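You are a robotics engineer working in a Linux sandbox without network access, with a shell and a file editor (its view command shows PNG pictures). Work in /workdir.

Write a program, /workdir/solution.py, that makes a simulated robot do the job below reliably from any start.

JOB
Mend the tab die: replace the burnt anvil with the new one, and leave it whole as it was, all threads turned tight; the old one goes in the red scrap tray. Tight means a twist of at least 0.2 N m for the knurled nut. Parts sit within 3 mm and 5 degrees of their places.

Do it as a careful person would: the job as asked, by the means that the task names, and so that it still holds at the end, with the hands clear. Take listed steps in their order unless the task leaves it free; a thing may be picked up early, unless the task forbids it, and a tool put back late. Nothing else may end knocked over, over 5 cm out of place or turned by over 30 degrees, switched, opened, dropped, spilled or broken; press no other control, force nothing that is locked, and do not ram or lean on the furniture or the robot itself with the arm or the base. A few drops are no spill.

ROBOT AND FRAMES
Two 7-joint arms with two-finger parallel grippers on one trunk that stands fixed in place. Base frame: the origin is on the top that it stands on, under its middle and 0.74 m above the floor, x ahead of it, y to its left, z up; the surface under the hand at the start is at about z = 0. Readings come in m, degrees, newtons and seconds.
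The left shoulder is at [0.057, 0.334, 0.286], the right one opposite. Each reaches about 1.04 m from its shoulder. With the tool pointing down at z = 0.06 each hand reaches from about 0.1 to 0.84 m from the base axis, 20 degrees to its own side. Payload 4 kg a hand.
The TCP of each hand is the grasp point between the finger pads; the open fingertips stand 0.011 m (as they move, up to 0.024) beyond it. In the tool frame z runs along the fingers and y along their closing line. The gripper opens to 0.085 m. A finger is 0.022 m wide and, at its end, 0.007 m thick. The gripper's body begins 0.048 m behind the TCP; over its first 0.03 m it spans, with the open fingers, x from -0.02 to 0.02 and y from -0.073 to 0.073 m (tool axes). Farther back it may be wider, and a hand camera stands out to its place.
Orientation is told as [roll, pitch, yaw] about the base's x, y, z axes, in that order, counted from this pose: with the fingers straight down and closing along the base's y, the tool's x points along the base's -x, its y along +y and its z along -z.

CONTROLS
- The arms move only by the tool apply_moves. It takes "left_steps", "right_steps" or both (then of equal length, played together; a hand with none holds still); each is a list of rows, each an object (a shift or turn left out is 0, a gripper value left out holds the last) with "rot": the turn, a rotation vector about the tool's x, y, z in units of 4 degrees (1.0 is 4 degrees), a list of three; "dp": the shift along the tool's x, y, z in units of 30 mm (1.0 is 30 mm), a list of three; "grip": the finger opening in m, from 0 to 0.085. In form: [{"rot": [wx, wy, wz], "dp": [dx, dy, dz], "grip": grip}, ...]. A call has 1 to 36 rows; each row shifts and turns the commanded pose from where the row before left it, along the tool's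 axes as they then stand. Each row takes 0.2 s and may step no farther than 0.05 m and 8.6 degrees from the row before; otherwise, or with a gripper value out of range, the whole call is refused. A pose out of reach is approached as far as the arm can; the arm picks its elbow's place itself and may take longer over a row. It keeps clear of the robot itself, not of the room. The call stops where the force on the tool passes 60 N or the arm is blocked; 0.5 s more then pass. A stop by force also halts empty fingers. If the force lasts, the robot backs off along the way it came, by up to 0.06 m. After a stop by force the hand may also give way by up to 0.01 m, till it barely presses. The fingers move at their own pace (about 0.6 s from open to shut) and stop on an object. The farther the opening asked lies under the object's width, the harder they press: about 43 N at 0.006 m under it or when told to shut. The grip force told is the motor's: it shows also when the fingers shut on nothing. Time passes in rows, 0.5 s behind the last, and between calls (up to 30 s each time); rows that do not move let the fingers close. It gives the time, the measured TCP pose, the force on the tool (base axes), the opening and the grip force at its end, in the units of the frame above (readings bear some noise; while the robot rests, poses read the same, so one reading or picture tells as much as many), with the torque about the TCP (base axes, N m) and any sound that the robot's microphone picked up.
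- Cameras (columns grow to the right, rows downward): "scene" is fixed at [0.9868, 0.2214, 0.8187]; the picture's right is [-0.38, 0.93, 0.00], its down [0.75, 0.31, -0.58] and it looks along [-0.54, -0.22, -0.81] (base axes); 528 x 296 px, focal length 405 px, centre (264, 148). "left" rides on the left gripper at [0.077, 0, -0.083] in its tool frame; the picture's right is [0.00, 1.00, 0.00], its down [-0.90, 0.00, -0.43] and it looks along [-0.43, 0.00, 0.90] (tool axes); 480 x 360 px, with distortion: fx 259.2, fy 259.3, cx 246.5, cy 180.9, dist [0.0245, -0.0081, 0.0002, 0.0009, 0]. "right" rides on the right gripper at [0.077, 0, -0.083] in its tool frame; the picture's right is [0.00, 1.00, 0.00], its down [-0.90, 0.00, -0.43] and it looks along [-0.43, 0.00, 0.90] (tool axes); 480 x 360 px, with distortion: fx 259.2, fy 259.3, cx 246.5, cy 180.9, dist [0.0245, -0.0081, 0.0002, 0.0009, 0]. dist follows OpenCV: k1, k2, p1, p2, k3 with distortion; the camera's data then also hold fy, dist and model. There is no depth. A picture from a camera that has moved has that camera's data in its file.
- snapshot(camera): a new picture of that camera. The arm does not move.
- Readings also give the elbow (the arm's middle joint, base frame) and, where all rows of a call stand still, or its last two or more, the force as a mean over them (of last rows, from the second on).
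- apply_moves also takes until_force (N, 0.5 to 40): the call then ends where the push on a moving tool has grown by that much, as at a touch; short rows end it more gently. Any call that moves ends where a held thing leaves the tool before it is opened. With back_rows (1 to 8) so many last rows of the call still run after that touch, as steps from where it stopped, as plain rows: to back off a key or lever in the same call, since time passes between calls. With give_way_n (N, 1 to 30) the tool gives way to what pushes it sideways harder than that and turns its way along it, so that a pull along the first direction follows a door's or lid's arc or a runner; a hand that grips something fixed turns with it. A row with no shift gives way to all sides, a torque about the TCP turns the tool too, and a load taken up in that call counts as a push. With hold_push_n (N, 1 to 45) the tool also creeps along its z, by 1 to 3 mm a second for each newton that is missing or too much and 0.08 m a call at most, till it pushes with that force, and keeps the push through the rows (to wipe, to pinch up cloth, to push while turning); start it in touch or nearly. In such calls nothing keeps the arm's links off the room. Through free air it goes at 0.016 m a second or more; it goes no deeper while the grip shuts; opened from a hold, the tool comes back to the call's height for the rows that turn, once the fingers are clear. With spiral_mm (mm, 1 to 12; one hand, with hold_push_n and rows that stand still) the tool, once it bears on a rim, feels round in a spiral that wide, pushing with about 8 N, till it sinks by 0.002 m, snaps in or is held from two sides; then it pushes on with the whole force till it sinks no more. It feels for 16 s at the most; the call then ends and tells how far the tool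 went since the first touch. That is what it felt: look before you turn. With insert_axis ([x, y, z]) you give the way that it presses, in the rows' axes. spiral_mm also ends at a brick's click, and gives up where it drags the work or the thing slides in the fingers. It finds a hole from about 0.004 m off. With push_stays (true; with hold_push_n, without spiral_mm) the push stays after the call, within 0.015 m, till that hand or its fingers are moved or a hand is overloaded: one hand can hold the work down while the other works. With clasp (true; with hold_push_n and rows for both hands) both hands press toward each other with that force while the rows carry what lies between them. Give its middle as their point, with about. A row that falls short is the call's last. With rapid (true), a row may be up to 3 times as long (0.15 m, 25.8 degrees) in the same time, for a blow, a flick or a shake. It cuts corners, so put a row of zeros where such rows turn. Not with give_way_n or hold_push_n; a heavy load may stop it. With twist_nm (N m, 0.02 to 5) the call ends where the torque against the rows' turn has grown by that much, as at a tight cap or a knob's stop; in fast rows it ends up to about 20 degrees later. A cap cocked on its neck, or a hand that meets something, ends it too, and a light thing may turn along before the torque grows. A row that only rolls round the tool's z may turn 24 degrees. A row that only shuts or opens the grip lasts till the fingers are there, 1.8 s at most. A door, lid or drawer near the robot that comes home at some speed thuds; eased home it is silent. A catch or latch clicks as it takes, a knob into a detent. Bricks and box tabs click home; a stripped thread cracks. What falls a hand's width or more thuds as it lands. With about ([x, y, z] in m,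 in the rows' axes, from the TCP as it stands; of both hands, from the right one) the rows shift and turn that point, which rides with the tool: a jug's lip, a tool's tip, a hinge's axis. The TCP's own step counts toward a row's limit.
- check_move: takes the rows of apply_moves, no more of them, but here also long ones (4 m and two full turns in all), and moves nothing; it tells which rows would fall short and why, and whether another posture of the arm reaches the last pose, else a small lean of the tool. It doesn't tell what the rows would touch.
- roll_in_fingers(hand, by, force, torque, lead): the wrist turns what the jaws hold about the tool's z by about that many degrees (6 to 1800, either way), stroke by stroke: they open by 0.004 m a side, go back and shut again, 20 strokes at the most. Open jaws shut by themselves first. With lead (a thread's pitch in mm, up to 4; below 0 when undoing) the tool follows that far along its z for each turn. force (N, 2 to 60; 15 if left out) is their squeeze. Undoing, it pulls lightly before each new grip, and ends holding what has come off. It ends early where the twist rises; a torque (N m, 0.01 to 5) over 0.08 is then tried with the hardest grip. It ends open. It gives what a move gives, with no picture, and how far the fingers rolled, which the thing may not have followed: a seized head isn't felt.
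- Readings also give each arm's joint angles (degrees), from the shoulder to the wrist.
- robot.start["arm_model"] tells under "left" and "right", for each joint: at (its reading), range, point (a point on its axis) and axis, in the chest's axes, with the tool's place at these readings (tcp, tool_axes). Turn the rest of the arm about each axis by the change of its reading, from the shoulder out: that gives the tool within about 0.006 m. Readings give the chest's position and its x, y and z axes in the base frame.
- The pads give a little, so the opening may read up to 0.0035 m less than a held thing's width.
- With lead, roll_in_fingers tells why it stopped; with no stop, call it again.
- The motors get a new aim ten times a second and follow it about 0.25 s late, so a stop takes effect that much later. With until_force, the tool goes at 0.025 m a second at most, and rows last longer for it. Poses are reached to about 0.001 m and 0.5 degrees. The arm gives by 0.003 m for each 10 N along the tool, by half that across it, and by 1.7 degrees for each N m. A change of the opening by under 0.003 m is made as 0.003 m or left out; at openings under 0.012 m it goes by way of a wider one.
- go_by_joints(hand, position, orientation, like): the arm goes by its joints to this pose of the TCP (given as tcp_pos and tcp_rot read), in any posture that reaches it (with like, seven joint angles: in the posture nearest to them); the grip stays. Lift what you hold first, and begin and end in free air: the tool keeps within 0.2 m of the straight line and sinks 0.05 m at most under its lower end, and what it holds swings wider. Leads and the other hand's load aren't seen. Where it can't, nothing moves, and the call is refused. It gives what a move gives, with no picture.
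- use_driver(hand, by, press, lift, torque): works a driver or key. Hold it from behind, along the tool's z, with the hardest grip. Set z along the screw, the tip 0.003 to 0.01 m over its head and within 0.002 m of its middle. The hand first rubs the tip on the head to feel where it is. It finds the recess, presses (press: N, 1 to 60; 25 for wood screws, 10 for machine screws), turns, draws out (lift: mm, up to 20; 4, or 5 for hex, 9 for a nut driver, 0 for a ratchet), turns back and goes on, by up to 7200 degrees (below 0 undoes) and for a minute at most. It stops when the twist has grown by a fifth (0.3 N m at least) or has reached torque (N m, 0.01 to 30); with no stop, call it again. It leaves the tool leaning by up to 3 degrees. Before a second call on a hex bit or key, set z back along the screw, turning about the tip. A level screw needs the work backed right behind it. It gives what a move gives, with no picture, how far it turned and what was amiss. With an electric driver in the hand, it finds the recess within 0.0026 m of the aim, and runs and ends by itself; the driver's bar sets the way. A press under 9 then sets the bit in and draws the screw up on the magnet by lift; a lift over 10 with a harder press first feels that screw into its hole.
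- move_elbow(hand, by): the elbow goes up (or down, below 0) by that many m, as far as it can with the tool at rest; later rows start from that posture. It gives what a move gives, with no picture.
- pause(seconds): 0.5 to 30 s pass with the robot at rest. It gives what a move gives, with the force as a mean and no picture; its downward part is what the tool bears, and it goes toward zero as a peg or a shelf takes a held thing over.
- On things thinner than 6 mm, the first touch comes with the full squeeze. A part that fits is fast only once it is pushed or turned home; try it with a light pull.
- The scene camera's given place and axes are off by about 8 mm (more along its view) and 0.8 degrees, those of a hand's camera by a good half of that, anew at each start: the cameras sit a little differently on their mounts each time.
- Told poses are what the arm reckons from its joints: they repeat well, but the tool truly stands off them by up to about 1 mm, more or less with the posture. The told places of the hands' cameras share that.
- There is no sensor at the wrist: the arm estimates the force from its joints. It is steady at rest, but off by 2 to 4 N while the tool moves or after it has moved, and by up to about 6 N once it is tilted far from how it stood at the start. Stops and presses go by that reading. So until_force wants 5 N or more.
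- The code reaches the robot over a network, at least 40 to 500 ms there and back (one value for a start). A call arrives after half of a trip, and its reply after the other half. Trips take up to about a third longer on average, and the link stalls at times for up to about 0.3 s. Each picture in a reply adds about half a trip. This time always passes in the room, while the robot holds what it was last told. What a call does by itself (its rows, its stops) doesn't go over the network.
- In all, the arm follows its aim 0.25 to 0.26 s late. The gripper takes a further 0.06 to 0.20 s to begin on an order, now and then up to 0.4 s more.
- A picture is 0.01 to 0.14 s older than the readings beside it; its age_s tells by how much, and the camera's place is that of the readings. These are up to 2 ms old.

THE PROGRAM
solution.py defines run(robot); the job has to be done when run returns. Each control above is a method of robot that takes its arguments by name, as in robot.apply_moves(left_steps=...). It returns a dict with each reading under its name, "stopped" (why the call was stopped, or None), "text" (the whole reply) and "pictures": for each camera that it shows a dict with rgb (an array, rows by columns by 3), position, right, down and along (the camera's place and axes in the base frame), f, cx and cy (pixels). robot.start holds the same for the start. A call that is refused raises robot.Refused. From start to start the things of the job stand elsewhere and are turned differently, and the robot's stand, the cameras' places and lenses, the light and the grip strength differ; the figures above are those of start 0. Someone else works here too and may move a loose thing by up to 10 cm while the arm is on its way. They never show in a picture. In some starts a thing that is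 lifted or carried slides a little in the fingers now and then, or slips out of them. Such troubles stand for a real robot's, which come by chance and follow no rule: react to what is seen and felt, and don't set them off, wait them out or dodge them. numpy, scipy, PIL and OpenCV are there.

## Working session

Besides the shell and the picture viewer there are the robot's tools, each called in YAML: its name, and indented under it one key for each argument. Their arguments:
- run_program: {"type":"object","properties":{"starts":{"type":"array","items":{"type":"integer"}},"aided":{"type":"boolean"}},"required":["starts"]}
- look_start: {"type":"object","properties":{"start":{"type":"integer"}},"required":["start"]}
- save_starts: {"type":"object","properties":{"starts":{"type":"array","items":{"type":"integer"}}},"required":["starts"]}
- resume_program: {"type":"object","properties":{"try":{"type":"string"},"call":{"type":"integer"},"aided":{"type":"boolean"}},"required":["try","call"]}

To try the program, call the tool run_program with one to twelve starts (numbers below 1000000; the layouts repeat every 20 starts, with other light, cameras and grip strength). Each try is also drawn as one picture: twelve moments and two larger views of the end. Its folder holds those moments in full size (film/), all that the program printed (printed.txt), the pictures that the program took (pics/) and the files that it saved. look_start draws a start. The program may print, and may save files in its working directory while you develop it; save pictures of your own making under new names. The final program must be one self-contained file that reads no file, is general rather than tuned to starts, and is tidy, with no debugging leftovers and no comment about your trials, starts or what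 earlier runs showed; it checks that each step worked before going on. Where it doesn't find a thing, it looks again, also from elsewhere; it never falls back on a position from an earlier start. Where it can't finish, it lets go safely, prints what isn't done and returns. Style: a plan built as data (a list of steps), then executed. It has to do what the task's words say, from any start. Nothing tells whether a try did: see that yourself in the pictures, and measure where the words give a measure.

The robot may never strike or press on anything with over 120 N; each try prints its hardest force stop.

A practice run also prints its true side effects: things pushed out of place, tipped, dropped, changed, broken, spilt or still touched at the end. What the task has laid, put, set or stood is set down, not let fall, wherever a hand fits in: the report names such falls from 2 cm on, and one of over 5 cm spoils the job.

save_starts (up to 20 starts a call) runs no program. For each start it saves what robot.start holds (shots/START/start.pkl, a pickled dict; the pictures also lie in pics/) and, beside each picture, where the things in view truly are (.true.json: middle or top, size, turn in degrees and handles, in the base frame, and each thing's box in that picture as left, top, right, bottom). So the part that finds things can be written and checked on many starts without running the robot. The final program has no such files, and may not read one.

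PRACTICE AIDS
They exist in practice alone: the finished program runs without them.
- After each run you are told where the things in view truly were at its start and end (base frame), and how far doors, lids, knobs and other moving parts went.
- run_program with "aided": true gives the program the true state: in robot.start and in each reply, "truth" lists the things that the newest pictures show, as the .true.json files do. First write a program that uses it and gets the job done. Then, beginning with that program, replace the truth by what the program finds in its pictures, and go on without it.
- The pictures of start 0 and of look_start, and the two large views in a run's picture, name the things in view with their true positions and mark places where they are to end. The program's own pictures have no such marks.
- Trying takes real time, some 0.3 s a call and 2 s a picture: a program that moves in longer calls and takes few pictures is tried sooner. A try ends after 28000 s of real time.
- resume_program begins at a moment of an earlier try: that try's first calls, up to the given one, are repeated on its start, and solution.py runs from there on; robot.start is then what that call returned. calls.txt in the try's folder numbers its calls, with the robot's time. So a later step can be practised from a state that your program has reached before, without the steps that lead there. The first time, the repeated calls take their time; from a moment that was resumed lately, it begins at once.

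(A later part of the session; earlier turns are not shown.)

```bash
cd /workdir && cat src/40_arm.py src/50_bench.py
```

```text
# ---------------------------------------------------------------------------
# The arm
# ---------------------------------------------------------------------------

WIDE = 0.085
UPPER_ARM, FOREARM, WRIST_TO_TCP = 0.421, 0.314, 0.310


def hand_pose(xyz, yaw, lean=(0, 0, 0)):
    """A tool that points down at this yaw and is then leant by a rotation vector."""
    return pose(xyz, lean) @ spin(z=yaw) @ DOWN


def lifted(where, height):
    return shift(z=height) @ where


def yaw_and_lean(tool):
    _, _, z, w = Rotation.from_matrix((tool @ DOWN)[:3, :3]).as_quat()
    yaw = math.degrees(2 * math.atan2(z, w))
    return yaw, turn_of(tool @ DOWN @ spin(z=-yaw))


class Arm:
    """Moves one hand; each move is planned from the pose that was last read."""

    def __init__(self, robot, side):
        self.robot, self.side = robot, side
        self.sign = 1 if side == "left" else -1
        self.shoulder = np.add(robot.start["chest position"], robot.start["arm_model"][side]["point"][1])
        self.heard = ""
        self.read(robot.start)

    def read(self, reply):
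        turn = Rotation.from_euler("xyz", reply[f"{self.side}_tcp_rot"], degrees=True)
        self.tool = pose(reply[f"{self.side}_tcp_pos"], turn.as_rotvec(degrees=True)) @ DOWN
        self.gap = reply[f"{self.side}_finger_gap"]
        self.last_joint = reply[f"{self.side}_joint angles"][6]
        self.stop = reply["stopped"] or ""
        self.heard += " ".join(line for line in reply["text"].splitlines() if "heard" in line)

    def bearing(self, xyz):
        """The direction from the shoulder to a place."""
        return math.degrees(math.atan2(xyz[1] - self.shoulder[1], xyz[0] - self.shoulder[0]))

    def winding(self, tool):
        """How far the wrist is turned from its middle, where the camera is on the far side."""
        return wrap(yaw_and_lean(tool)[0] - self.bearing(place_of(tool)) - 180)

    def pointing(self, xyz, winding=0.0, lean=0.0):
        """The tool at a place, with the wrist so wound, and pointing outward by `lean`."""
        bearing = self.bearing(xyz)
        return hand_pose(xyz, bearing + 180 + winding, transform(spin(z=bearing), [0, -lean, 0]))

    def reaches(self, tool):
        """A quick test of a pose against the arm's length and the wrist's range."""
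        to_wrist = place_of(tool) - WRIST_TO_TCP * tool[:3, 2] - self.shoulder
        span = norm(to_wrist)
        if not 0.27 < span < 0.715 or not -160 < self.sign * self.winding(tool) < 140:
            return False
        along = to_wrist / span
        foot = (span ** 2 + UPPER_ARM ** 2 - FOREARM ** 2) / (2 * span)
        elbow = foot * along + math.sqrt(UPPER_ARM ** 2 - foot ** 2) * unit(UP - along[2] * along)
        bend = math.degrees(math.acos(np.clip(unit(to_wrist - elbow) @ tool[:3, 2], -1, 1)))
        return 12 < bend < 110

    def path(self, targets, step, turn):
        """Poses from the tool's own through the targets, with a short rest at each.

        The wrist turns the way that does not lead past its end.
        """
        poses = [self.tool]
        yaw, lean = yaw_and_lean(self.tool)
        by_joint = self.bearing(place_of(self.tool)) + 180 - self.sign * self.last_joint
        yaw = by_joint + wrap(yaw - by_joint)
        for target in targets:
            start, end = place_of(poses[-1]), place_of(target)
            new_yaw, new_lean = yaw_and_lean(target)
            change = wrap(new_yaw - yaw)
            if abs(change) > 15:
                change = self.bearing(end) + 180 + self.winding(target) - yaw
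            angle = abs(change) + norm(new_lean - lean)
            count = max(1, math.ceil(norm(end - start) / step), math.ceil(angle / turn))
            for share in np.r_[1:count + 1, count, count] / count:
                poses.append(hand_pose(start + share * (end - start), yaw + share * change,
                                       lean + share * (new_lean - lean)))
            yaw, lean = yaw + change, new_lean
        return poses

    def rows(self, targets, step, turn):
        poses = self.path(targets, step, turn)
        changes = [inverse(a) @ b for a, b in zip(poses, poses[1:])]
        return [{"dp": (place_of(c) / 0.03).tolist(), "rot": (turn_of(c) / 4).tolist()} for c in changes]

    def can_follow(self, targets):
        """Ask the robot whether it could go through the targets."""
        rows = [row for row in self.rows(targets, 0.15, 30) if norm(row["dp"] + row["rot"]) > 1e-6]
        try:
            return "fall short" not in self.robot.check_move(**{f"{self.side}_steps": rows[:36]})["text"]
        except self.robot.Refused:
            return False

    def play(self, rows, **options):
        self.heard = ""
        for first in range(0, len(rows), 36):
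            self.read(self.robot.apply_moves(**{f"{self.side}_steps": rows[first:first + 36]}, **options))
            if self.stop:
                break

    def move(self, *targets, step=0.04, grip=None, **options):
        """Go through the targets; True if the hand has arrived."""
        rows = self.rows(targets, step, 8.0)
        if grip is not None:
            rows[0]["grip"] = float(grip)
        self.play(rows, **options)
        distance, angle = apart(self.tool, targets[-1])
        if not self.stop and distance < 1.2 * MM and angle < 0.8:
            self.tool = targets[-1]
        return not self.stop and distance < 6 * MM and angle < 3

    def grip(self, gap):
        tool = self.tool
        self.play([{"grip": float(gap)}])
        if not self.stop and apart(tool, self.tool)[0] < 1.2 * MM:
            self.tool = tool

    def roll(self, angle, **options):
        self.read(self.robot.roll_in_fingers(hand=self.side, by=angle, **options))

    def fold_away(self):
        """Lift the hand and draw it back in front of its own shoulder."""
        self.move(lifted(self.tool, 0.48 - self.tool[2, 3]))
        place = self.shoulder + [0.30, -0.054 * self.sign, 0.21]
        try:
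            self.read(self.robot.go_by_joints(hand=self.side, position=place.tolist(),
                                              orientation=[0, 0, 60 * self.sign], like=[10, 10, 0, 70, 0, 100, 100]))
        except self.robot.Refused:
            print(f"The {self.side} hand stays where it is, lifted.")


# ---------------------------------------------------------------------------
# The bench: what is known to be where, and where there is room
# ---------------------------------------------------------------------------

class Bench:
    """The poses of the things at rest, and a map of the table top that was seen bare."""

    CELL, CELLS = 2 * MM, 600

    def __init__(self, middle):
        self.places = {}
        self.corner = middle[:2] - self.CELL * self.CELLS / 2
        columns, rows = np.meshgrid(np.arange(self.CELLS), np.arange(self.CELLS))
        self.ground = np.c_[self.corner + self.CELL * np.c_[columns.ravel(), rows.ravel()], 0 * rows.ravel()]
        self.bare = np.zeros((self.CELLS, self.CELLS), np.uint8)

    def others(self, *parts):
        return [(part, where) for part, where in self.places.items() if part not in parts]

    def cells(self, points):
        return np.clip(np.round((points[:, :2] - self.corner) / self.CELL), 0, self.CELLS - 1).astype(np.int32)

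    def lookup(self, grid, points):
        columns, rows = self.cells(points).T
        return grid[rows, columns]

    def note(self, view):
        """Mark what the view shows of the bare table; small blue patches are pictures or mirrors."""
        _, labels, stats, _ = cv2.connectedComponentsWithStats(view.colours["table"].astype(np.uint8))
        areas = np.r_[0, stats[1:, 4]]
        table = (areas > max(0.25 * areas.max(), 5000))[labels].astype(np.uint8)
        pixels = view.project(self.ground).reshape(self.CELLS, self.CELLS, 2).astype(np.float32)
        self.bare |= cv2.remap(table, pixels, None, cv2.INTER_NEAREST)

    def put(self, part, where):
        """Record a thing; from now on its shape stands for it on the map."""
        self.places[part] = where
        footprint = np.zeros_like(self.bare)
        for solid in part.shape.solids:
            cv2.fillConvexPoly(footprint, cv2.convexHull(self.cells(transform(where, solid))), 1)
        self.bare |= cv2.dilate(footprint, disc(4))

    def relief(self, *without):
        """Heights over the table. What was never seen bare counts as a steep, high hill."""
        unknown = cv2.morphologyEx(1 - self.bare, cv2.MORPH_OPEN, disc(1))
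        heights = np.minimum(cv2.distanceTransform(unknown, cv2.DIST_L2, 3) * self.CELL * 2.5, 0.28)
        for part, where in self.others(*without):
            for solid in part.shape.solids:
                corners, top = transform(where, solid), np.zeros_like(heights)
                cv2.fillConvexPoly(top, cv2.convexHull(self.cells(corners)), corners[:, 2].max())
                heights = np.maximum(heights, top)
        return cv2.dilate(heights, disc(2))

    def headroom(self, relief, points):
        return (points[:, 2] - self.lookup(relief, points)).min()

    def open_places(self, footprint, near, without):
        """Places for a footprint (points round its middle) on the bare table, the best first."""
        room = cv2.distanceTransform((self.relief(without) <= 0).astype(np.uint8), cv2.DIST_L2, 3) * self.CELL
        ranked = []
        for offset in itertools.product(np.arange(-0.3, 0.31, 0.015), repeat=2):
            xy = near[:2] + offset
            least = self.lookup(room, footprint[:, :2] + xy).min()
            if least > 0.012:
                ranked.append((norm(offset) - 4 * min(least, 0.035), xy))
        return [xy for _, xy in sorted(ranked, key=lambda item: item[0])]
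```

```bash
cd /workdir && cat src/60_job.py
```

```text
# ---------------------------------------------------------------------------
# Ways to hold a part
# ---------------------------------------------------------------------------

@dataclass
class Grasp:
    tool: np.ndarray    # the tool's pose in the part's frame
    width: float

    @property
    def opening(self):
        return self.width + 0.016


def handles(part):
    """The grasps with which a part goes into the die and out of it."""
    turns = range(0, 360, 15) if part is NUT else (180, 0)
    return [Grasp(part.handle(turn), part.width * MM) for turn in turns]


def side_grasps(part, where):
    """Grasps of a part's body, whichever way it lies, each with the tool's pitch for setting it down.

    First come those that turn the part a quarter towards upright, then those that only shift it.
    """
    body, corners = (transform(where, points) for points in (part.shape.solids[0], part.shape.corners))
    pitches = [(-30, 60), (60, -30), (-36, 54), (54, -36), (0, 0), (20, 20), (-20, -20), (35, 35)]
    for (before, after), axis, side in itertools.product(pitches, where[:3, :3].T, (1, -1)):
        width = np.ptp(body @ axis)
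        if abs(axis[2]) > 0.3 or width > 0.066:
            continue
        level = hand_pose((0, 0, 0), math.degrees(math.atan2(-side * axis[0], side * axis[1])))
        tool = level @ spin(y=before)
        up_after = (tool @ spin(y=-after) @ inverse(level))[:3, 2]
        droop = [2.5 * MM + 11 * MM * abs(math.sin(math.radians(pitch))) for pitch in (before, after)]
        tips = body.mean(0)
        tips[2] = max(body[:, 2].min() + 2.5 * MM, corners[:, 2].min() + droop[0])
        if before != after:
            if up_after @ where[:3, 2] < where[2, 2] + 0.8:
                continue
            tips += up_after * max(0, (corners @ up_after).min() + droop[1] - tips @ up_after)
        yield Grasp(inverse(where) @ shift(*tips) @ tool @ shift(z=-tip_length(width)), width), after


# ---------------------------------------------------------------------------
# The job
# ---------------------------------------------------------------------------

NUT_PITCH, NUT_STROKE, NUT_TORQUE = 1.0, 230, 0.45
SURVEY = [(0, 0.26, -0.05, 0.0), (-110, 0.22, -0.03, 0.07), (-55, 0.17, 0.0, -0.05),
          (0, 0.19, -0.01, 0.07), (55, 0.17, 0.0, 0.05), (110, 0.22, -0.03, -0.07)]


class Job:
    def __init__(self, robot):
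        self.robot = robot
        self.arm = self.bench = self.die = self.mount = self.table_tint = None
        self.held = self.grasp = None
        self.views, self.seats, self.out_of_reach = [], {}, []

    # -- moving ---------------------------------------------------------------

    def load(self, gap=None):
        """Points on the hand and on what it holds, in the tool's frame."""
        points = hand_points(round((self.arm.gap if gap is None else gap) / MM))
        if self.held is None:
            return points
        return np.vstack([points, transform(inverse(self.grasp.tool), self.held.shape.skin())])

    def check_hold(self):
        if self.held and ("left the tool" in self.arm.stop or self.arm.gap < self.grasp.width - 4.5 * MM):
            part, self.held = self.held, None
            self.lost_over = place_of(self.arm.tool)
            self.bench.places[part] = self.taken_from
            raise Trouble(f"the {part.name} slipped out of the fingers")

    def move(self, *targets, **options):
        arrived = self.arm.move(*targets, **options)
        self.check_hold()
        return arrived

    def hover(self, target, gap=None, margin=0.01):
        """Go over everything to the target, or as near above it as leaves the margin."""
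        arm, relief = self.arm, self.bench.relief()
        points = np.vstack([self.load(), self.load(gap)])
        needed = [tool[2, 3] + margin - self.bench.headroom(relief, transform(tool, points))
                  for tool in arm.path([target], 0.008, 5)]
        end = lifted(target, max(0, needed[-1] - target[2, 3]))
        stops = [lifted(tool, max(0, max(needed) - tool[2, 3])) for tool in (arm.tool, end)]
        route = [stop for stop, base in zip(stops, (arm.tool, end)) if stop[2, 3] > base[2, 3] + MM] + [end]
        if not self.move(*route, step=0.025 if self.held else 0.04, grip=gap):
            self.out_of_reach.append(target)
            raise Trouble(f"the hand did not get there ({arm.stop or 'out of reach'})")

    def feel_down(self, target, beyond, force):
        """Go straight down to the target and on by `beyond`, until a touch. Gives the height left over it."""
        self.move(shift(*(place_of(target) - place_of(self.arm.tool))[:2]) @ self.level_with(target), step=0.01)
        self.move(lifted(target, -beyond), step=0.002, until_force=force)
        return self.arm.tool[2, 3] - target[2, 3]

    def level_with(self, target):
        tool = target.copy()
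        tool[:3, 3] = place_of(self.arm.tool)
        return tool

    def rise(self, height):
        return self.move(lifted(self.arm.tool, height), step=0.008)

    def fits(self, tool, gap, relief):
        """Whether the hand can come straight down to this pose."""
        return (self.arm.reaches(tool) and self.arm.reaches(lifted(tool, 0.04))
                and self.bench.headroom(relief, transform(tool, self.load(gap))) > -0.5 * MM
                and not any(same_pose(BASE, tool, other, 0.03, 8) for other in self.out_of_reach))

    # -- looking --------------------------------------------------------------

    def look(self):
        picture = self.robot.snapshot(camera=self.arm.side)["pictures"][self.arm.side]
        view = View(picture, self.arm.gap, self.mount, self.table_tint)
        if apart(view.tool, self.arm.tool)[0] < 3 * MM:
            self.arm.tool = view.tool
        if self.mount is not None:
            self.bench.note(view)
        self.views = self.views[-7:] + [view]
        return view

    def look_at(self, xyz, winding=0.0, distance=0.12):
        """A picture of a place from above, with the hand leaning if the place is far or near."""
        for lean, unwind in itertools.product((0, 10, -10, 20, 30, 40), (1, 0.5, 0)):
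            tool = self.arm.pointing(xyz, winding * unwind, lean) @ shift(x=0.1 * distance - 0.012, z=-distance)
            if self.arm.reaches(tool):
                self.hover(tool, None if self.held else WIDE, margin=0.02)
                return self.look()
        raise Trouble("the place is out of the hand camera's reach")

    def in_view(self, view, *without):
        """The things that can hide or be mistaken for others in a view."""
        held = [(self.held, view.tool @ inverse(self.grasp.tool))] if self.held and self.held not in without else []
        return self.bench.others(*without) + held

    def survey(self):
        """Find the die, bring the nearer hand over it, and measure it from all sides."""
        pictures = self.robot.start["pictures"] if self.arm is None else {}
        score, die = 0, None
        for camera in ("scene", "left", "right"):
            picture = pictures.get(camera) or self.robot.snapshot(camera=camera)["pictures"][camera]
            score, die = max((score, die), spot_die(View(picture)), key=lambda found: found[0])
            if score > 0.55:
                break
        if self.arm is None:
            middle = place_of(die) if score > 0.35 else np.array([0.5, 0.01, 0.0])
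            self.arm, spare = sorted((Arm(self.robot, side) for side in ("left", "right")),
                                     key=lambda arm: norm(arm.shoulder - middle))
            spare.fold_away()
        die = self.sweep_for_die(die if score > 0.35 else None)
        self.mount, self.views = None, []
        for winding, height, x, y in SURVEY:
            tool = self.arm.pointing(place_of(die) + UP * height, winding) @ shift(-x, -y)
            if self.arm.reaches(tool) and self.move(tool):
                self.look()
        if len(self.views) < 4:
            raise Trouble("the die cannot be seen from enough sides")
        self.die, mount, support = calibrate(self.views, die)
        if support < 0.5:
            raise Trouble("the pictures do not agree on where the die is")
        self.mount, self.table_tint = mount, self.views[0].table_tint
        self.bench = Bench(place_of(self.die))
        for view in self.views:
            self.bench.note(view)
        self.seats = {part: where for part, where in whole_die(self.die)}
        self.assign_pockets(0)
        for part in (BASE, BURNT, SOUND, KEEPER, NUT, SHOE, BAR):
            self.bench.put(part, self.seats[part])

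    def sweep_for_die(self, rough):
        """The die's pose from the hand camera, high over its rough place or else over the whole bench."""
        places = [] if rough is None else [place_of(rough)]
        places += [self.arm.shoulder * [1, 1, 0] + transform(spin(z=-self.arm.sign * bearing), [0.48, 0, 0])
                   for bearing in (0, 30, -30)]
        for place in places:
            tool = self.arm.pointing(place + UP * 0.30) @ shift(0.04)
            if self.move(tool, grip=WIDE):
                score, die = spot_die(self.look())
                if score > 0.45:
                    return die
        raise Trouble("the die is nowhere to be seen")

    def assign_pockets(self, burnt):
        self.seats[BURNT] = self.seats[NEW] = self.die @ shift(*np.multiply(POCKETS[burnt], MM))
        self.seats[SOUND] = self.die @ shift(*np.multiply(POCKETS[1 - burnt], MM))

    def tell_anvils_apart(self):
        """The burnt anvil is the one with the dark top."""
        top = np.array(list(itertools.product((-2, 0, 2), (-3, 0, 3), [27.5])))
        for winding in (0, 60, -60):
            view = self.look_at(transform(self.die, [0, 0, 0.05]), winding, 0.1)
            pixels = [view.project(transform(self.die, (top + pocket) * MM)).round().astype(int) for pocket in POCKETS]
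            light = [np.median(view.light[v, u]) for u, v in map(np.transpose, pixels)]
            if min(light) < 0.6 * max(light):
                self.assign_pockets(int(np.argmin(light)))
                for part in (BURNT, SOUND):
                    self.bench.put(part, self.seats[part])
                return
        raise Trouble("neither anvil looks burnt")

    def find(self, part):
        """Measure where a part is now. If it is not where it was, look about for it."""
        tried = []
        for guess in self.leads(part):
            if not any(norm(guess - other) < 0.02 for other in tried):
                tried.append(guess)
                where = self.inspect(part, guess)
                if where is not None:
                    self.bench.put(part, where)
                    return where
        raise Trouble(f"the {part.name} is nowhere to be seen")

    def leads(self, part):
        """Places worth a close look: the last known, then those seen in ever more pictures."""
        middle = place_of(self.die)
        last = self.bench.places.get(part)
        if last is not None:
            yield transform(last, part.shape.middle)
        yield from self.glimpses(part, self.views if last is None else self.views[-1:])
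        places = [middle if last is None else place_of(last) * [1, 1, 0], middle]
        places += [transform(self.die, 0.17 * side) for side in circle(6)]
        for place, winding in zip(places, itertools.cycle((0, 90, -90))):
            if 0.25 < norm((place - self.arm.shoulder)[:2]) < 0.85:
                yield from self.glimpses(part, [self.look_at(place, winding, 0.25)])

    def glimpses(self, part, views):
        found = [item for view in views
                 for item in sightings(view, part, self.in_view(view, part), self.stances(part))[:8]]
        middles = [transform(where, part.shape.middle) for score, where in sorted(found, key=lambda item: -item[0])
                   if score > 0.25]
        return [middle for middle in middles if norm(middle - place_of(self.die)) < 0.38]

    def stances(self, part):
        return STANCES if part in (NEW, BURNT) else STANCES[:1]

    def inspect(self, part, guess):
        """Look closely at a place; gives the part's pose if it is there."""
        last = self.bench.places.get(part)
        winding = 0 if last is None or part is NUT else self.arm.winding(last @ part.handle(180))
        distance = 0.16 if part is TRAY else 0.12
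        views = [self.look_at(guess, winding if abs(winding) < 90 else wrap(winding + 180), distance)]
        others = self.in_view(views[0], part)
        if last is not None:
            score, where = judge(views, part, last, others, "xyZ")
            if score > 0.55 and apart(where, last)[0] < 2 * MM and part not in (NEW, BURNT):
                return where
        starts = [] if last is None else [(1, last)]
        starts += sightings(views[0], part, others, self.stances(part))
        starts = [item for item in starts if norm(transform(item[1], part.shape.middle) - guess) < 0.04]
        if starts and part in (NEW, BURNT):
            views += [self.look_at(guess, winding, distance) for winding in (-70, 70)]
        found = [judge(views, part, where, others, "xyZ") for _, where in distinct(starts, part, 10)]
        score, where = max(found, key=lambda item: item[0], default=(0, None))
        return where if score > 0.5 else None

    def check_grasp(self):
        """Measure how the held part sits in the fingers, in which it may have slid."""
        view, part = self.look(), self.held
        others, found = self.bench.others(), []
        for x, z, pitch in [(0, 0, 0), (0, 4, 0), (4, 0, 0), (-4, 0, 0), (0, 0, 8), (0, 0, -8), (0, 8, 0),
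                            (8, 0, 0), (-8, 0, 0)]:
            slide = pose((x * MM, 0, z * MM), (0, pitch, 0))
            found.append(judge([view], part, view.tool @ slide @ inverse(self.grasp.tool), others, "xzY",
                               (6, 3, 1.5), view.tool))
        score, where = max(found, key=lambda item: item[0])
        if score < 0.3:
            raise Trouble(f"the {part.name} cannot be made out in the fingers")
        self.grasp = Grasp(inverse(where) @ view.tool, self.grasp.width)
        return view

    # -- taking and setting down ------------------------------------------------

    def come_over(self, part, grasp):
        """Bring the open fingers round a part, after a last look at it from just above."""
        where = self.bench.places[part]
        tool = where @ grasp.tool
        top = transform(where, part.shape.corners)[:, 2].max()
        tips = transform(tool, self.load(grasp.opening))[:, 2].min()
        self.hover(lifted(tool, top - tips + 0.008), grasp.opening, margin=0.004)
        score, seen = judge([self.look()], part, where, self.bench.others(part), "xyZ", (3, 1.5))
        if score < 0.4 or not same_pose(part, seen, where, 3 * MM, 8):
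            raise Trouble(f"the {part.name} is no longer where it was")
        if part is NUT:
            seen = shift(*(place_of(seen) - place_of(where))) @ where
        if self.feel_down(seen @ grasp.tool, 0, 10) > 2 * MM:
            raise Trouble(f"the fingers met something beside the {part.name}")
        return seen

    def take(self, part, grasp):
        where = self.come_over(part, grasp)
        self.arm.grip(0)
        if abs(self.arm.gap - grasp.width) > 3.5 * MM:
            raise Trouble(f"the fingers did not shut on the {part.name}")
        self.hold(part, Grasp(inverse(where) @ self.arm.tool, grasp.width))

    def hold(self, part, grasp):
        self.held, self.grasp, self.taken_from = part, grasp, self.bench.places.pop(part)
        if not self.rise(0.02):
            raise Trouble(f"the {part.name} does not come free")

    def release(self, where):
        part, self.held = self.held, None
        self.arm.grip(self.grasp.opening)
        self.bench.put(part, where)
        self.rise(0.035)

    def set_down(self, goal, on_table=True):
        """Set the held part down at the goal, if the pictures show the right ground there."""
        ring = transform(goal, self.held.shape.skin(3 * MM)) * [1, 1, 0]
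        ring = np.vstack([ring + 0.008 * side for side in circle(4)])

        def check_ground(view):
            bare = view.share("table", ring, view.cover(view.fingers + self.in_view(view)[-1:], 6))
            if bare is not None and (bare < 0.7 if on_table else bare > 0.25):
                raise Trouble("the place to set it down has changed")

        self.hover(lifted(goal @ self.grasp.tool, 0.025))
        check_ground(self.check_grasp())
        if abs(self.feel_down(goal @ self.grasp.tool, 0.006, 8)) > 2.5 * MM or not on_table:
            check_ground(self.check_grasp())
            if transform(self.arm.tool @ inverse(self.grasp.tool), self.held.shape.corners)[:, 2].min() > 0.008:
                raise Trouble(f"the {self.held.name} met something on its way down")
        self.release(goal)

    def table_place(self, part, grasp, tools):
        """A free place on the table for a part so held, with the tool turned like one of `tools`."""
        relief = self.bench.relief(part)
        for tool in tools:
            turn = resting(part, tool @ inverse(grasp.tool), (0, 0))
            hand = transform(turn @ grasp.tool, hand_points(round(grasp.opening / MM)))
            footprint = np.vstack([transform(turn, part.shape.skin(0.01)), hand[hand[:, 2] < 0.03][::10]])
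            for xy in self.bench.open_places(footprint, place_of(self.die), part)[:300]:
                goal = shift(*xy) @ turn
                if 0.33 < norm(xy - self.arm.shoulder[:2]) < 0.68 and self.fits(goal @ grasp.tool, grasp.opening, relief):
                    yield goal
                    break

    def park(self):
        """Stand the held part on the table, turned as it is in the die."""
        tools = [self.seat_for(self.held, self.grasp, 0) @ self.grasp.tool]
        goal = next(self.table_place(self.held, self.grasp, tools), None)
        if goal is None:
            raise Trouble(f"there is no room for the {self.held.name}")
        self.set_down(goal)

    def seat_for(self, part, grasp, winding):
        """Of a part's equal seats in the die, the one at which the wrist is wound nearest to this."""
        seats = [self.seats[part] @ spin(z=turn) for turn in range(0, 360, part.repeat)]
        return min(seats, key=lambda seat: abs(self.arm.winding(seat @ grasp.tool) - winding))

    def fetch(self, part):
        """Take a part by a handle, after shifting it or standing it up if that is needed."""
        for _ in range(4):
            where, relief = self.find(part), self.bench.relief(part)
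            grasps = [grasp for grasp in handles(part) if tilt_of(where) < 20
                      and (self.in_seat(part, 0.008) or self.fits(where @ grasp.tool, grasp.opening, relief))
                      and self.arm.reaches(where @ grasp.tool)
                      and self.arm.reaches(self.seat_for(part, grasp, 0) @ grasp.tool)]
            if grasps:
                return self.take(part, min(grasps, key=lambda grasp: abs(self.arm.winding(where @ grasp.tool))))
            self.rearrange(part, where, relief)
        raise Trouble(f"the {part.name} cannot be brought into a good position")

    def rearrange(self, part, where, relief):
        """Turn a part towards upright if the hand has room for that, else shift it into the open."""
        for grasp, pitch in side_grasps(part, where):
            pick = where @ grasp.tool
            if not self.fits(pick, grasp.opening, relief):
                continue
            tools = [self.arm.pointing(place_of(self.die), winding) @ spin(y=pitch)
                     for winding in (0, 45, -45, 90, -90)]
            for goal in self.table_place(part, grasp, tools):
                down = goal @ grasp.tool
                if self.arm.can_follow([lifted(pick, 0.05), pick, lifted(pick, 0.1), lifted(down, 0.1), down]):
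                    self.take(part, grasp)
                    return self.set_down(goal)
        raise Trouble(f"the hand finds no way to the {part.name}")

    # -- the steps ----------------------------------------------------------------

    def in_seat(self, part, distance=0.002):
        return part in self.bench.places and same_pose(part, self.bench.places[part], self.seats[part], distance, 6)

    def take_off(self, part):
        """Lift a part off the die and stand it on the table."""
        if self.held is None:
            if self.find(part)[2, 3] < 0.005:
                return
            if part is NUT and self.in_seat(NUT, 0.012):
                self.undo_nut()
            else:
                self.fetch(part)
        self.park()

    def over_stud(self, height, winding):
        return self.arm.pointing(transform(self.seats[NUT], [0, 0, height]), winding)

    def undo_nut(self):
        where, start = self.bench.places[NUT], -self.arm.sign * 0 - NUT_STROKE / 2
        reach = NUT.handle(0)[2, 3]
        height = where[2, 3] - self.seats[NUT][2, 3]
        self.come_over(NUT, Grasp(inverse(where) @ self.over_stud(reach + height, 0), NUT.width * MM))
        for _ in range(16):
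            height = np.clip(self.arm.tool[2, 3] - self.seats[NUT][2, 3] - reach, 0, 0.008)
            self.move(self.over_stud(reach + height, start))
            self.arm.roll(-NUT_STROKE, force=30, lead=-NUT_PITCH)
            if "come off" in self.arm.stop:
                return self.hold(NUT, Grasp(NUT.handle(0), NUT.width * MM))
        raise Trouble("the nut does not come off")

    def scrap(self, part):
        """Put a part down in the tray."""
        if self.held is None:
            self.find(TRAY)
            self.fetch(part)
        tray, relief = self.find(TRAY), self.bench.relief()
        inward = unit((self.arm.shoulder - place_of(tray)) * [1, 1, 0])
        for lean, nearer, winding in itertools.product(range(0, 50, 6), (0, 0.015, 0.028), (0, 35, -35, 70, -70)):
            xy = place_of(tray) + nearer * inward
            goal = resting(part, self.arm.pointing(xy, winding, lean) @ inverse(self.grasp.tool), xy, 4 * MM)
            if self.fits(goal @ self.grasp.tool, self.grasp.opening, relief):
                return self.set_down(goal, on_table=False)
        raise Trouble("the tray is out of reach")

    def lower_into_seat(self, part, winding=0, proud=0.0):
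        """Lower the held part into its seat, or until it stands `proud` of it."""
        for attempt in range(4):
            self.hover(self.seat_for(part, self.grasp, winding) @ self.grasp.tool, margin=0.005)
            self.check_grasp()
            seat = self.seat_for(part, self.grasp, winding)
            left = self.feel_down(seat @ self.grasp.tool, 0.004, 10)
            if left < proud + 1.5 * MM:
                return seat
        raise Trouble(f"the {part.name} does not go into its seat")

    def check_seat(self, part):
        view = self.look_at(transform(self.seats[part], part.shape.middle), self.arm.winding(self.arm.tool), 0.09)
        score, where = judge([view], part, self.bench.places[part], self.bench.others(part), "xyzZ", (3, 2, 1.5))
        self.bench.put(part, where)
        if score < 0.35 or not self.in_seat(part):
            raise Trouble(f"the {part.name} does not sit in its place")
        self.bench.put(part, self.seats[part])

    def refit(self, part):
        if self.held is None:
            self.fetch(part)
        self.release(self.lower_into_seat(part))
        self.check_seat(part)

    def screw_on(self, part):
        reach = part.handle(0)[2, 3]
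        if self.held is None:
            self.fetch(part)
        self.lower_into_seat(part, NUT_STROKE / 2, proud=0.007)
        self.held = None
        self.bench.put(part, self.seats[part])
        for _ in range(16):
            self.arm.roll(NUT_STROKE, force=20, lead=NUT_PITCH, torque=NUT_TORQUE)
            if "torque asked" in self.arm.stop:
                break
            height = np.clip(self.arm.tool[2, 3] - self.seats[NUT][2, 3] - reach, 0, 0.008)
            self.move(self.over_stud(reach + height, NUT_STROKE / 2))
        else:
            raise Trouble("the nut does not get tight")
        self.rise(0.035)
        self.check_seat(part)

    def snap_on(self, part):
        if self.held is None:
            self.fetch(part)
        seat = self.lower_into_seat(part, proud=0.005)
        self.move(lifted(seat @ self.grasp.tool, -0.016), step=0.002, until_force=40)
        self.release(seat)
        self.check_seat(part)

    def stand_clear(self):
        self.look_at(place_of(self.die), 0, 0.25)

    def recover(self):
        """Get the hand into free air, with what it holds."""
        if self.arm is None or self.bench is None:
            return
        if self.held is None:
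            self.arm.grip(min(self.arm.gap + 0.016, WIDE))
        self.arm.move(lifted(self.arm.tool, 0.03), step=0.008)

    def let_go(self):
        pass
```

```bash
cd /workdir && cat src/70_plan.py dev/hooks.py build.sh dev/lib.py dev/showlog.py
```

```text
PLAN = [
    ("find the die", Job.survey),
    ("find the new anvil", Job.find, NEW),
    ("find the scrap tray", Job.find, TRAY),
    ("take off the stop bar", Job.take_off, BAR),
    ("take off the upper shoe", Job.take_off, SHOE),
    ("undo the knurled nut", Job.take_off, NUT),
    ("take off the keeper plate", Job.take_off, KEEPER),
    ("tell the burnt anvil from the sound one", Job.tell_anvils_apart),
    ("put the burnt anvil in the scrap tray", Job.scrap, BURNT),
    ("set the new anvil in its pocket", Job.refit, NEW),
    ("put back the keeper plate", Job.refit, KEEPER),
    ("turn the knurled nut tight", Job.screw_on, NUT),
    ("put back the upper shoe", Job.refit, SHOE),
    ("press the stop bar home", Job.snap_on, BAR),
    ("take the hand clear", Job.stand_clear),
]
ATTEMPTS = 2


def attempt(job, title, action, *arguments):
    """Carry out one step, again after any trouble; True once it has worked."""
    for _ in range(ATTEMPTS):
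        try:
            action(job, *arguments)
            return True
        except (Trouble, job.robot.Refused) as trouble:
            print(f"{title}: {trouble}")
            job.recover()
    return False


def run(robot):
    job = Job(robot)
    for index, step in enumerate(PLAN):
        if not attempt(job, *step):
            job.let_go()
            print("Not done: " + "; ".join(title for title, *_ in PLAN[index:]) + ".")
            return
    print("The die is mended.")


# ---- development hooks (not part of the final program) ----
import pickle as _pk, time as _tm, traceback as _tb, builtins as _bi
_out = open('out.txt', 'w'); _LOG = []; _J = {}
np.set_printoptions(suppress=True, precision=1, linewidth=200)
def _p(*a):
    _out.write(' '.join(map(str, a)) + '\n'); _out.flush()
def print(*a):
    _bi.print(*a); _p('PRINT', *a)
_NAMES = {'upper shoe': 'upper die shoe', 'sound anvil': 'anvil'}
def _terr(part, where):
    for t in _J.get('truth') or []:
        if t['name'] == _NAMES.get(part.name, part.name) and 'centre' in t:
            c = transform(where, (part.shape.corners.min(0) + part.shape.corners.max(0)) / 2)
            return f"err {(c - t['centre']) * 1000} yaw {wrap(2 * (yaw_of(where) - t['yaw'])) / 2:.1f} tilt {tilt_of(where):.1f}/{t['tilt']}"
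    return ''
class _Robot:
    def __init__(s, r): s.r = r; s.start = r.start; s.Refused = r.Refused; s.n = 0
    def __getattr__(s, name):
        def call(**kw):
            r = getattr(s.r, name)(**kw); s.n += 1
            job = _J.get('job'); side = job.arm.side if job and job.arm else 'left'
            if name == 'snapshot':
                _J['truth'] = r.get('truth')
                _LOG.append(dict(tag=_J.get('tag'), pic=list(r['pictures'].values())[0], truth=r.get('truth'), gap=job.arm.gap if job.arm else None,
                                 held=job.held and (job.held.name, job.grasp.tool, job.grasp.width), places={p.name: w for p, w in job.bench.places.items()} if job.bench else {}, mount=job.mount, tint=job.table_tint))
                _p(f'  #{s.n} picture {len(_LOG) - 1}')
            elif name == 'check_move': _p(f'  #{s.n} check', r['text'][:150])
            else:
                opts = {k: v for k, v in kw.items() if 'steps' not in k and k != 'hand'}
                ex = [l for l in r['text'].split('\n') if any(w in l for w in ('heard', 'reach', 'rolled', 'spiral', 'sank'))]
                _p(f'  #{s.n} {name[:5]}', opts or '', np.array(r[side + '_tcp_pos']) * 1000, np.array(r[side + '_tcp_rot']), 'F', np.array(r[side + '_wrist_force']), 'gap', r[side + '_finger_gap'], (r['stopped'] or '')[:90], *ex)
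            return r
        return call
_judge = judge
def judge(views, part, where, others, axes, *a, **k):
    s, w = _judge(views, part, where, others, axes, *a, **k)
    _p(f'    judge {part.name} {axes} n={len(views)} {s:.2f} moved {apart(w, where)[0] * 1000:.1f} {apart(w, where)[1]:.1f}', _terr(part, w))
    return s, w
_cg = Job.check_grasp
def _check_grasp(self):
    g = self.grasp; v = _cg(self); d = inverse(self.grasp.tool) @ g.tool
    _p('    GRASP', self.held.name, 'slide', place_of(d) * 1000, turn_of(d), _terr(self.held, v.tool @ inverse(self.grasp.tool)))
    return v
Job.check_grasp = _check_grasp
_fd = Job.feel_down
def _feel(self, *a):
    r = _fd(self, *a); _p(f'    FEEL left {r * 1000:.1f}'); return r
Job.feel_down = _feel
_att = attempt
def attempt(job, title, *a):
    _J['job'] = job; _J['tag'] = title; _p('STEP', title, f'cpu {_tm.process_time():.0f}')
    return _att(job, title, *a)
_run = run
def run(robot):
    try: _run(_Robot(robot))
    except Exception: _p(_tb.format_exc()); raise
    finally:
        job = _J['job']; _pk.dump(_LOG, open('log.pkl', 'wb'))
        if job.bench: cv2.imwrite('relief.png', np.clip(np.sqrt(job.bench.relief()) * 480, 0, 255).astype(np.uint8)[::-1])
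#!/bin/bash
cd /workdir; cat src/*.py > solution.py
for f in "$@"; do cat dev/$f.py >> solution.py; done
python -m py_compile solution.py && rm -rf __pycache__ && wc -l solution.py
import glob, pickle, json, sys, time
for f in sorted(glob.glob('/workdir/src/*.py')): exec(compile(open(f).read(), f, 'exec'))
np.set_printoptions(suppress=True, linewidth=200, precision=2)
def logs(pat): 
    for r in sorted(glob.glob(f'/workdir/runs/{pat}/log.pkl'), key=lambda r: int(r.split('start')[1].split('/')[0])):
        log = pickle.load(open(r, 'rb'))
        for e in log:
            if 'tcp' in e: e['tool'] = np.eye(4); e['tool'][:3, 3], e['tool'][:3, :3] = e['tcp']
        yield r.split('/')[-2], log
def things(log):
    T = {}
    for e in log:
        for t in e['truth'] or []: T.setdefault(t['name'], t)
    return T
def true_die(T):
    nut = T['knurled nut']; return pose(nut['centre'], (0, 0, nut['yaw'] + 180)) @ shift(0, -0.033, -0.055)
def save(ims, cols, out='/workdir/v/a.png'):
    ims = list(ims)
    while len(ims) % cols: ims.append(ims[0] * 0)
    cv2.imwrite(out, np.vstack([np.hstack(ims[i:i + cols]) for i in range(0, len(ims), cols)]))
import sys, pickle, cv2, numpy as np
# showlog.py run cols scale x0 y0 x1 y1 idx...
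log=pickle.load(open(f'/workdir/runs/{sys.argv[1]}/log.pkl','rb'))
if len(sys.argv)==2:
    print([(i,e['tag']) for i,e in enumerate(log)]); sys.exit()
cols=int(sys.argv[2]); sc=float(sys.argv[3]); x0,y0,x1,y1=map(int,sys.argv[4:8]); ims=[]
for i in sys.argv[8:]:
    e=log[int(i)]; im=e['pic']['rgb'][y0:y1,x0:x1][::-1,::-1,::-1].copy()
    im=cv2.resize(im,None,fx=sc,fy=sc,interpolation=cv2.INTER_CUBIC); cv2.putText(im,f"{i} {e['tag']}",(5,15),0,0.5,(0,255,255),1); ims.append(im)
while len(ims)%cols: ims.append(ims[0]*0)
cv2.imwrite('/workdir/v/a.png',np.vstack([np.hstack(ims[i:i+cols]) for i in range(0,len(ims),cols)]))
```

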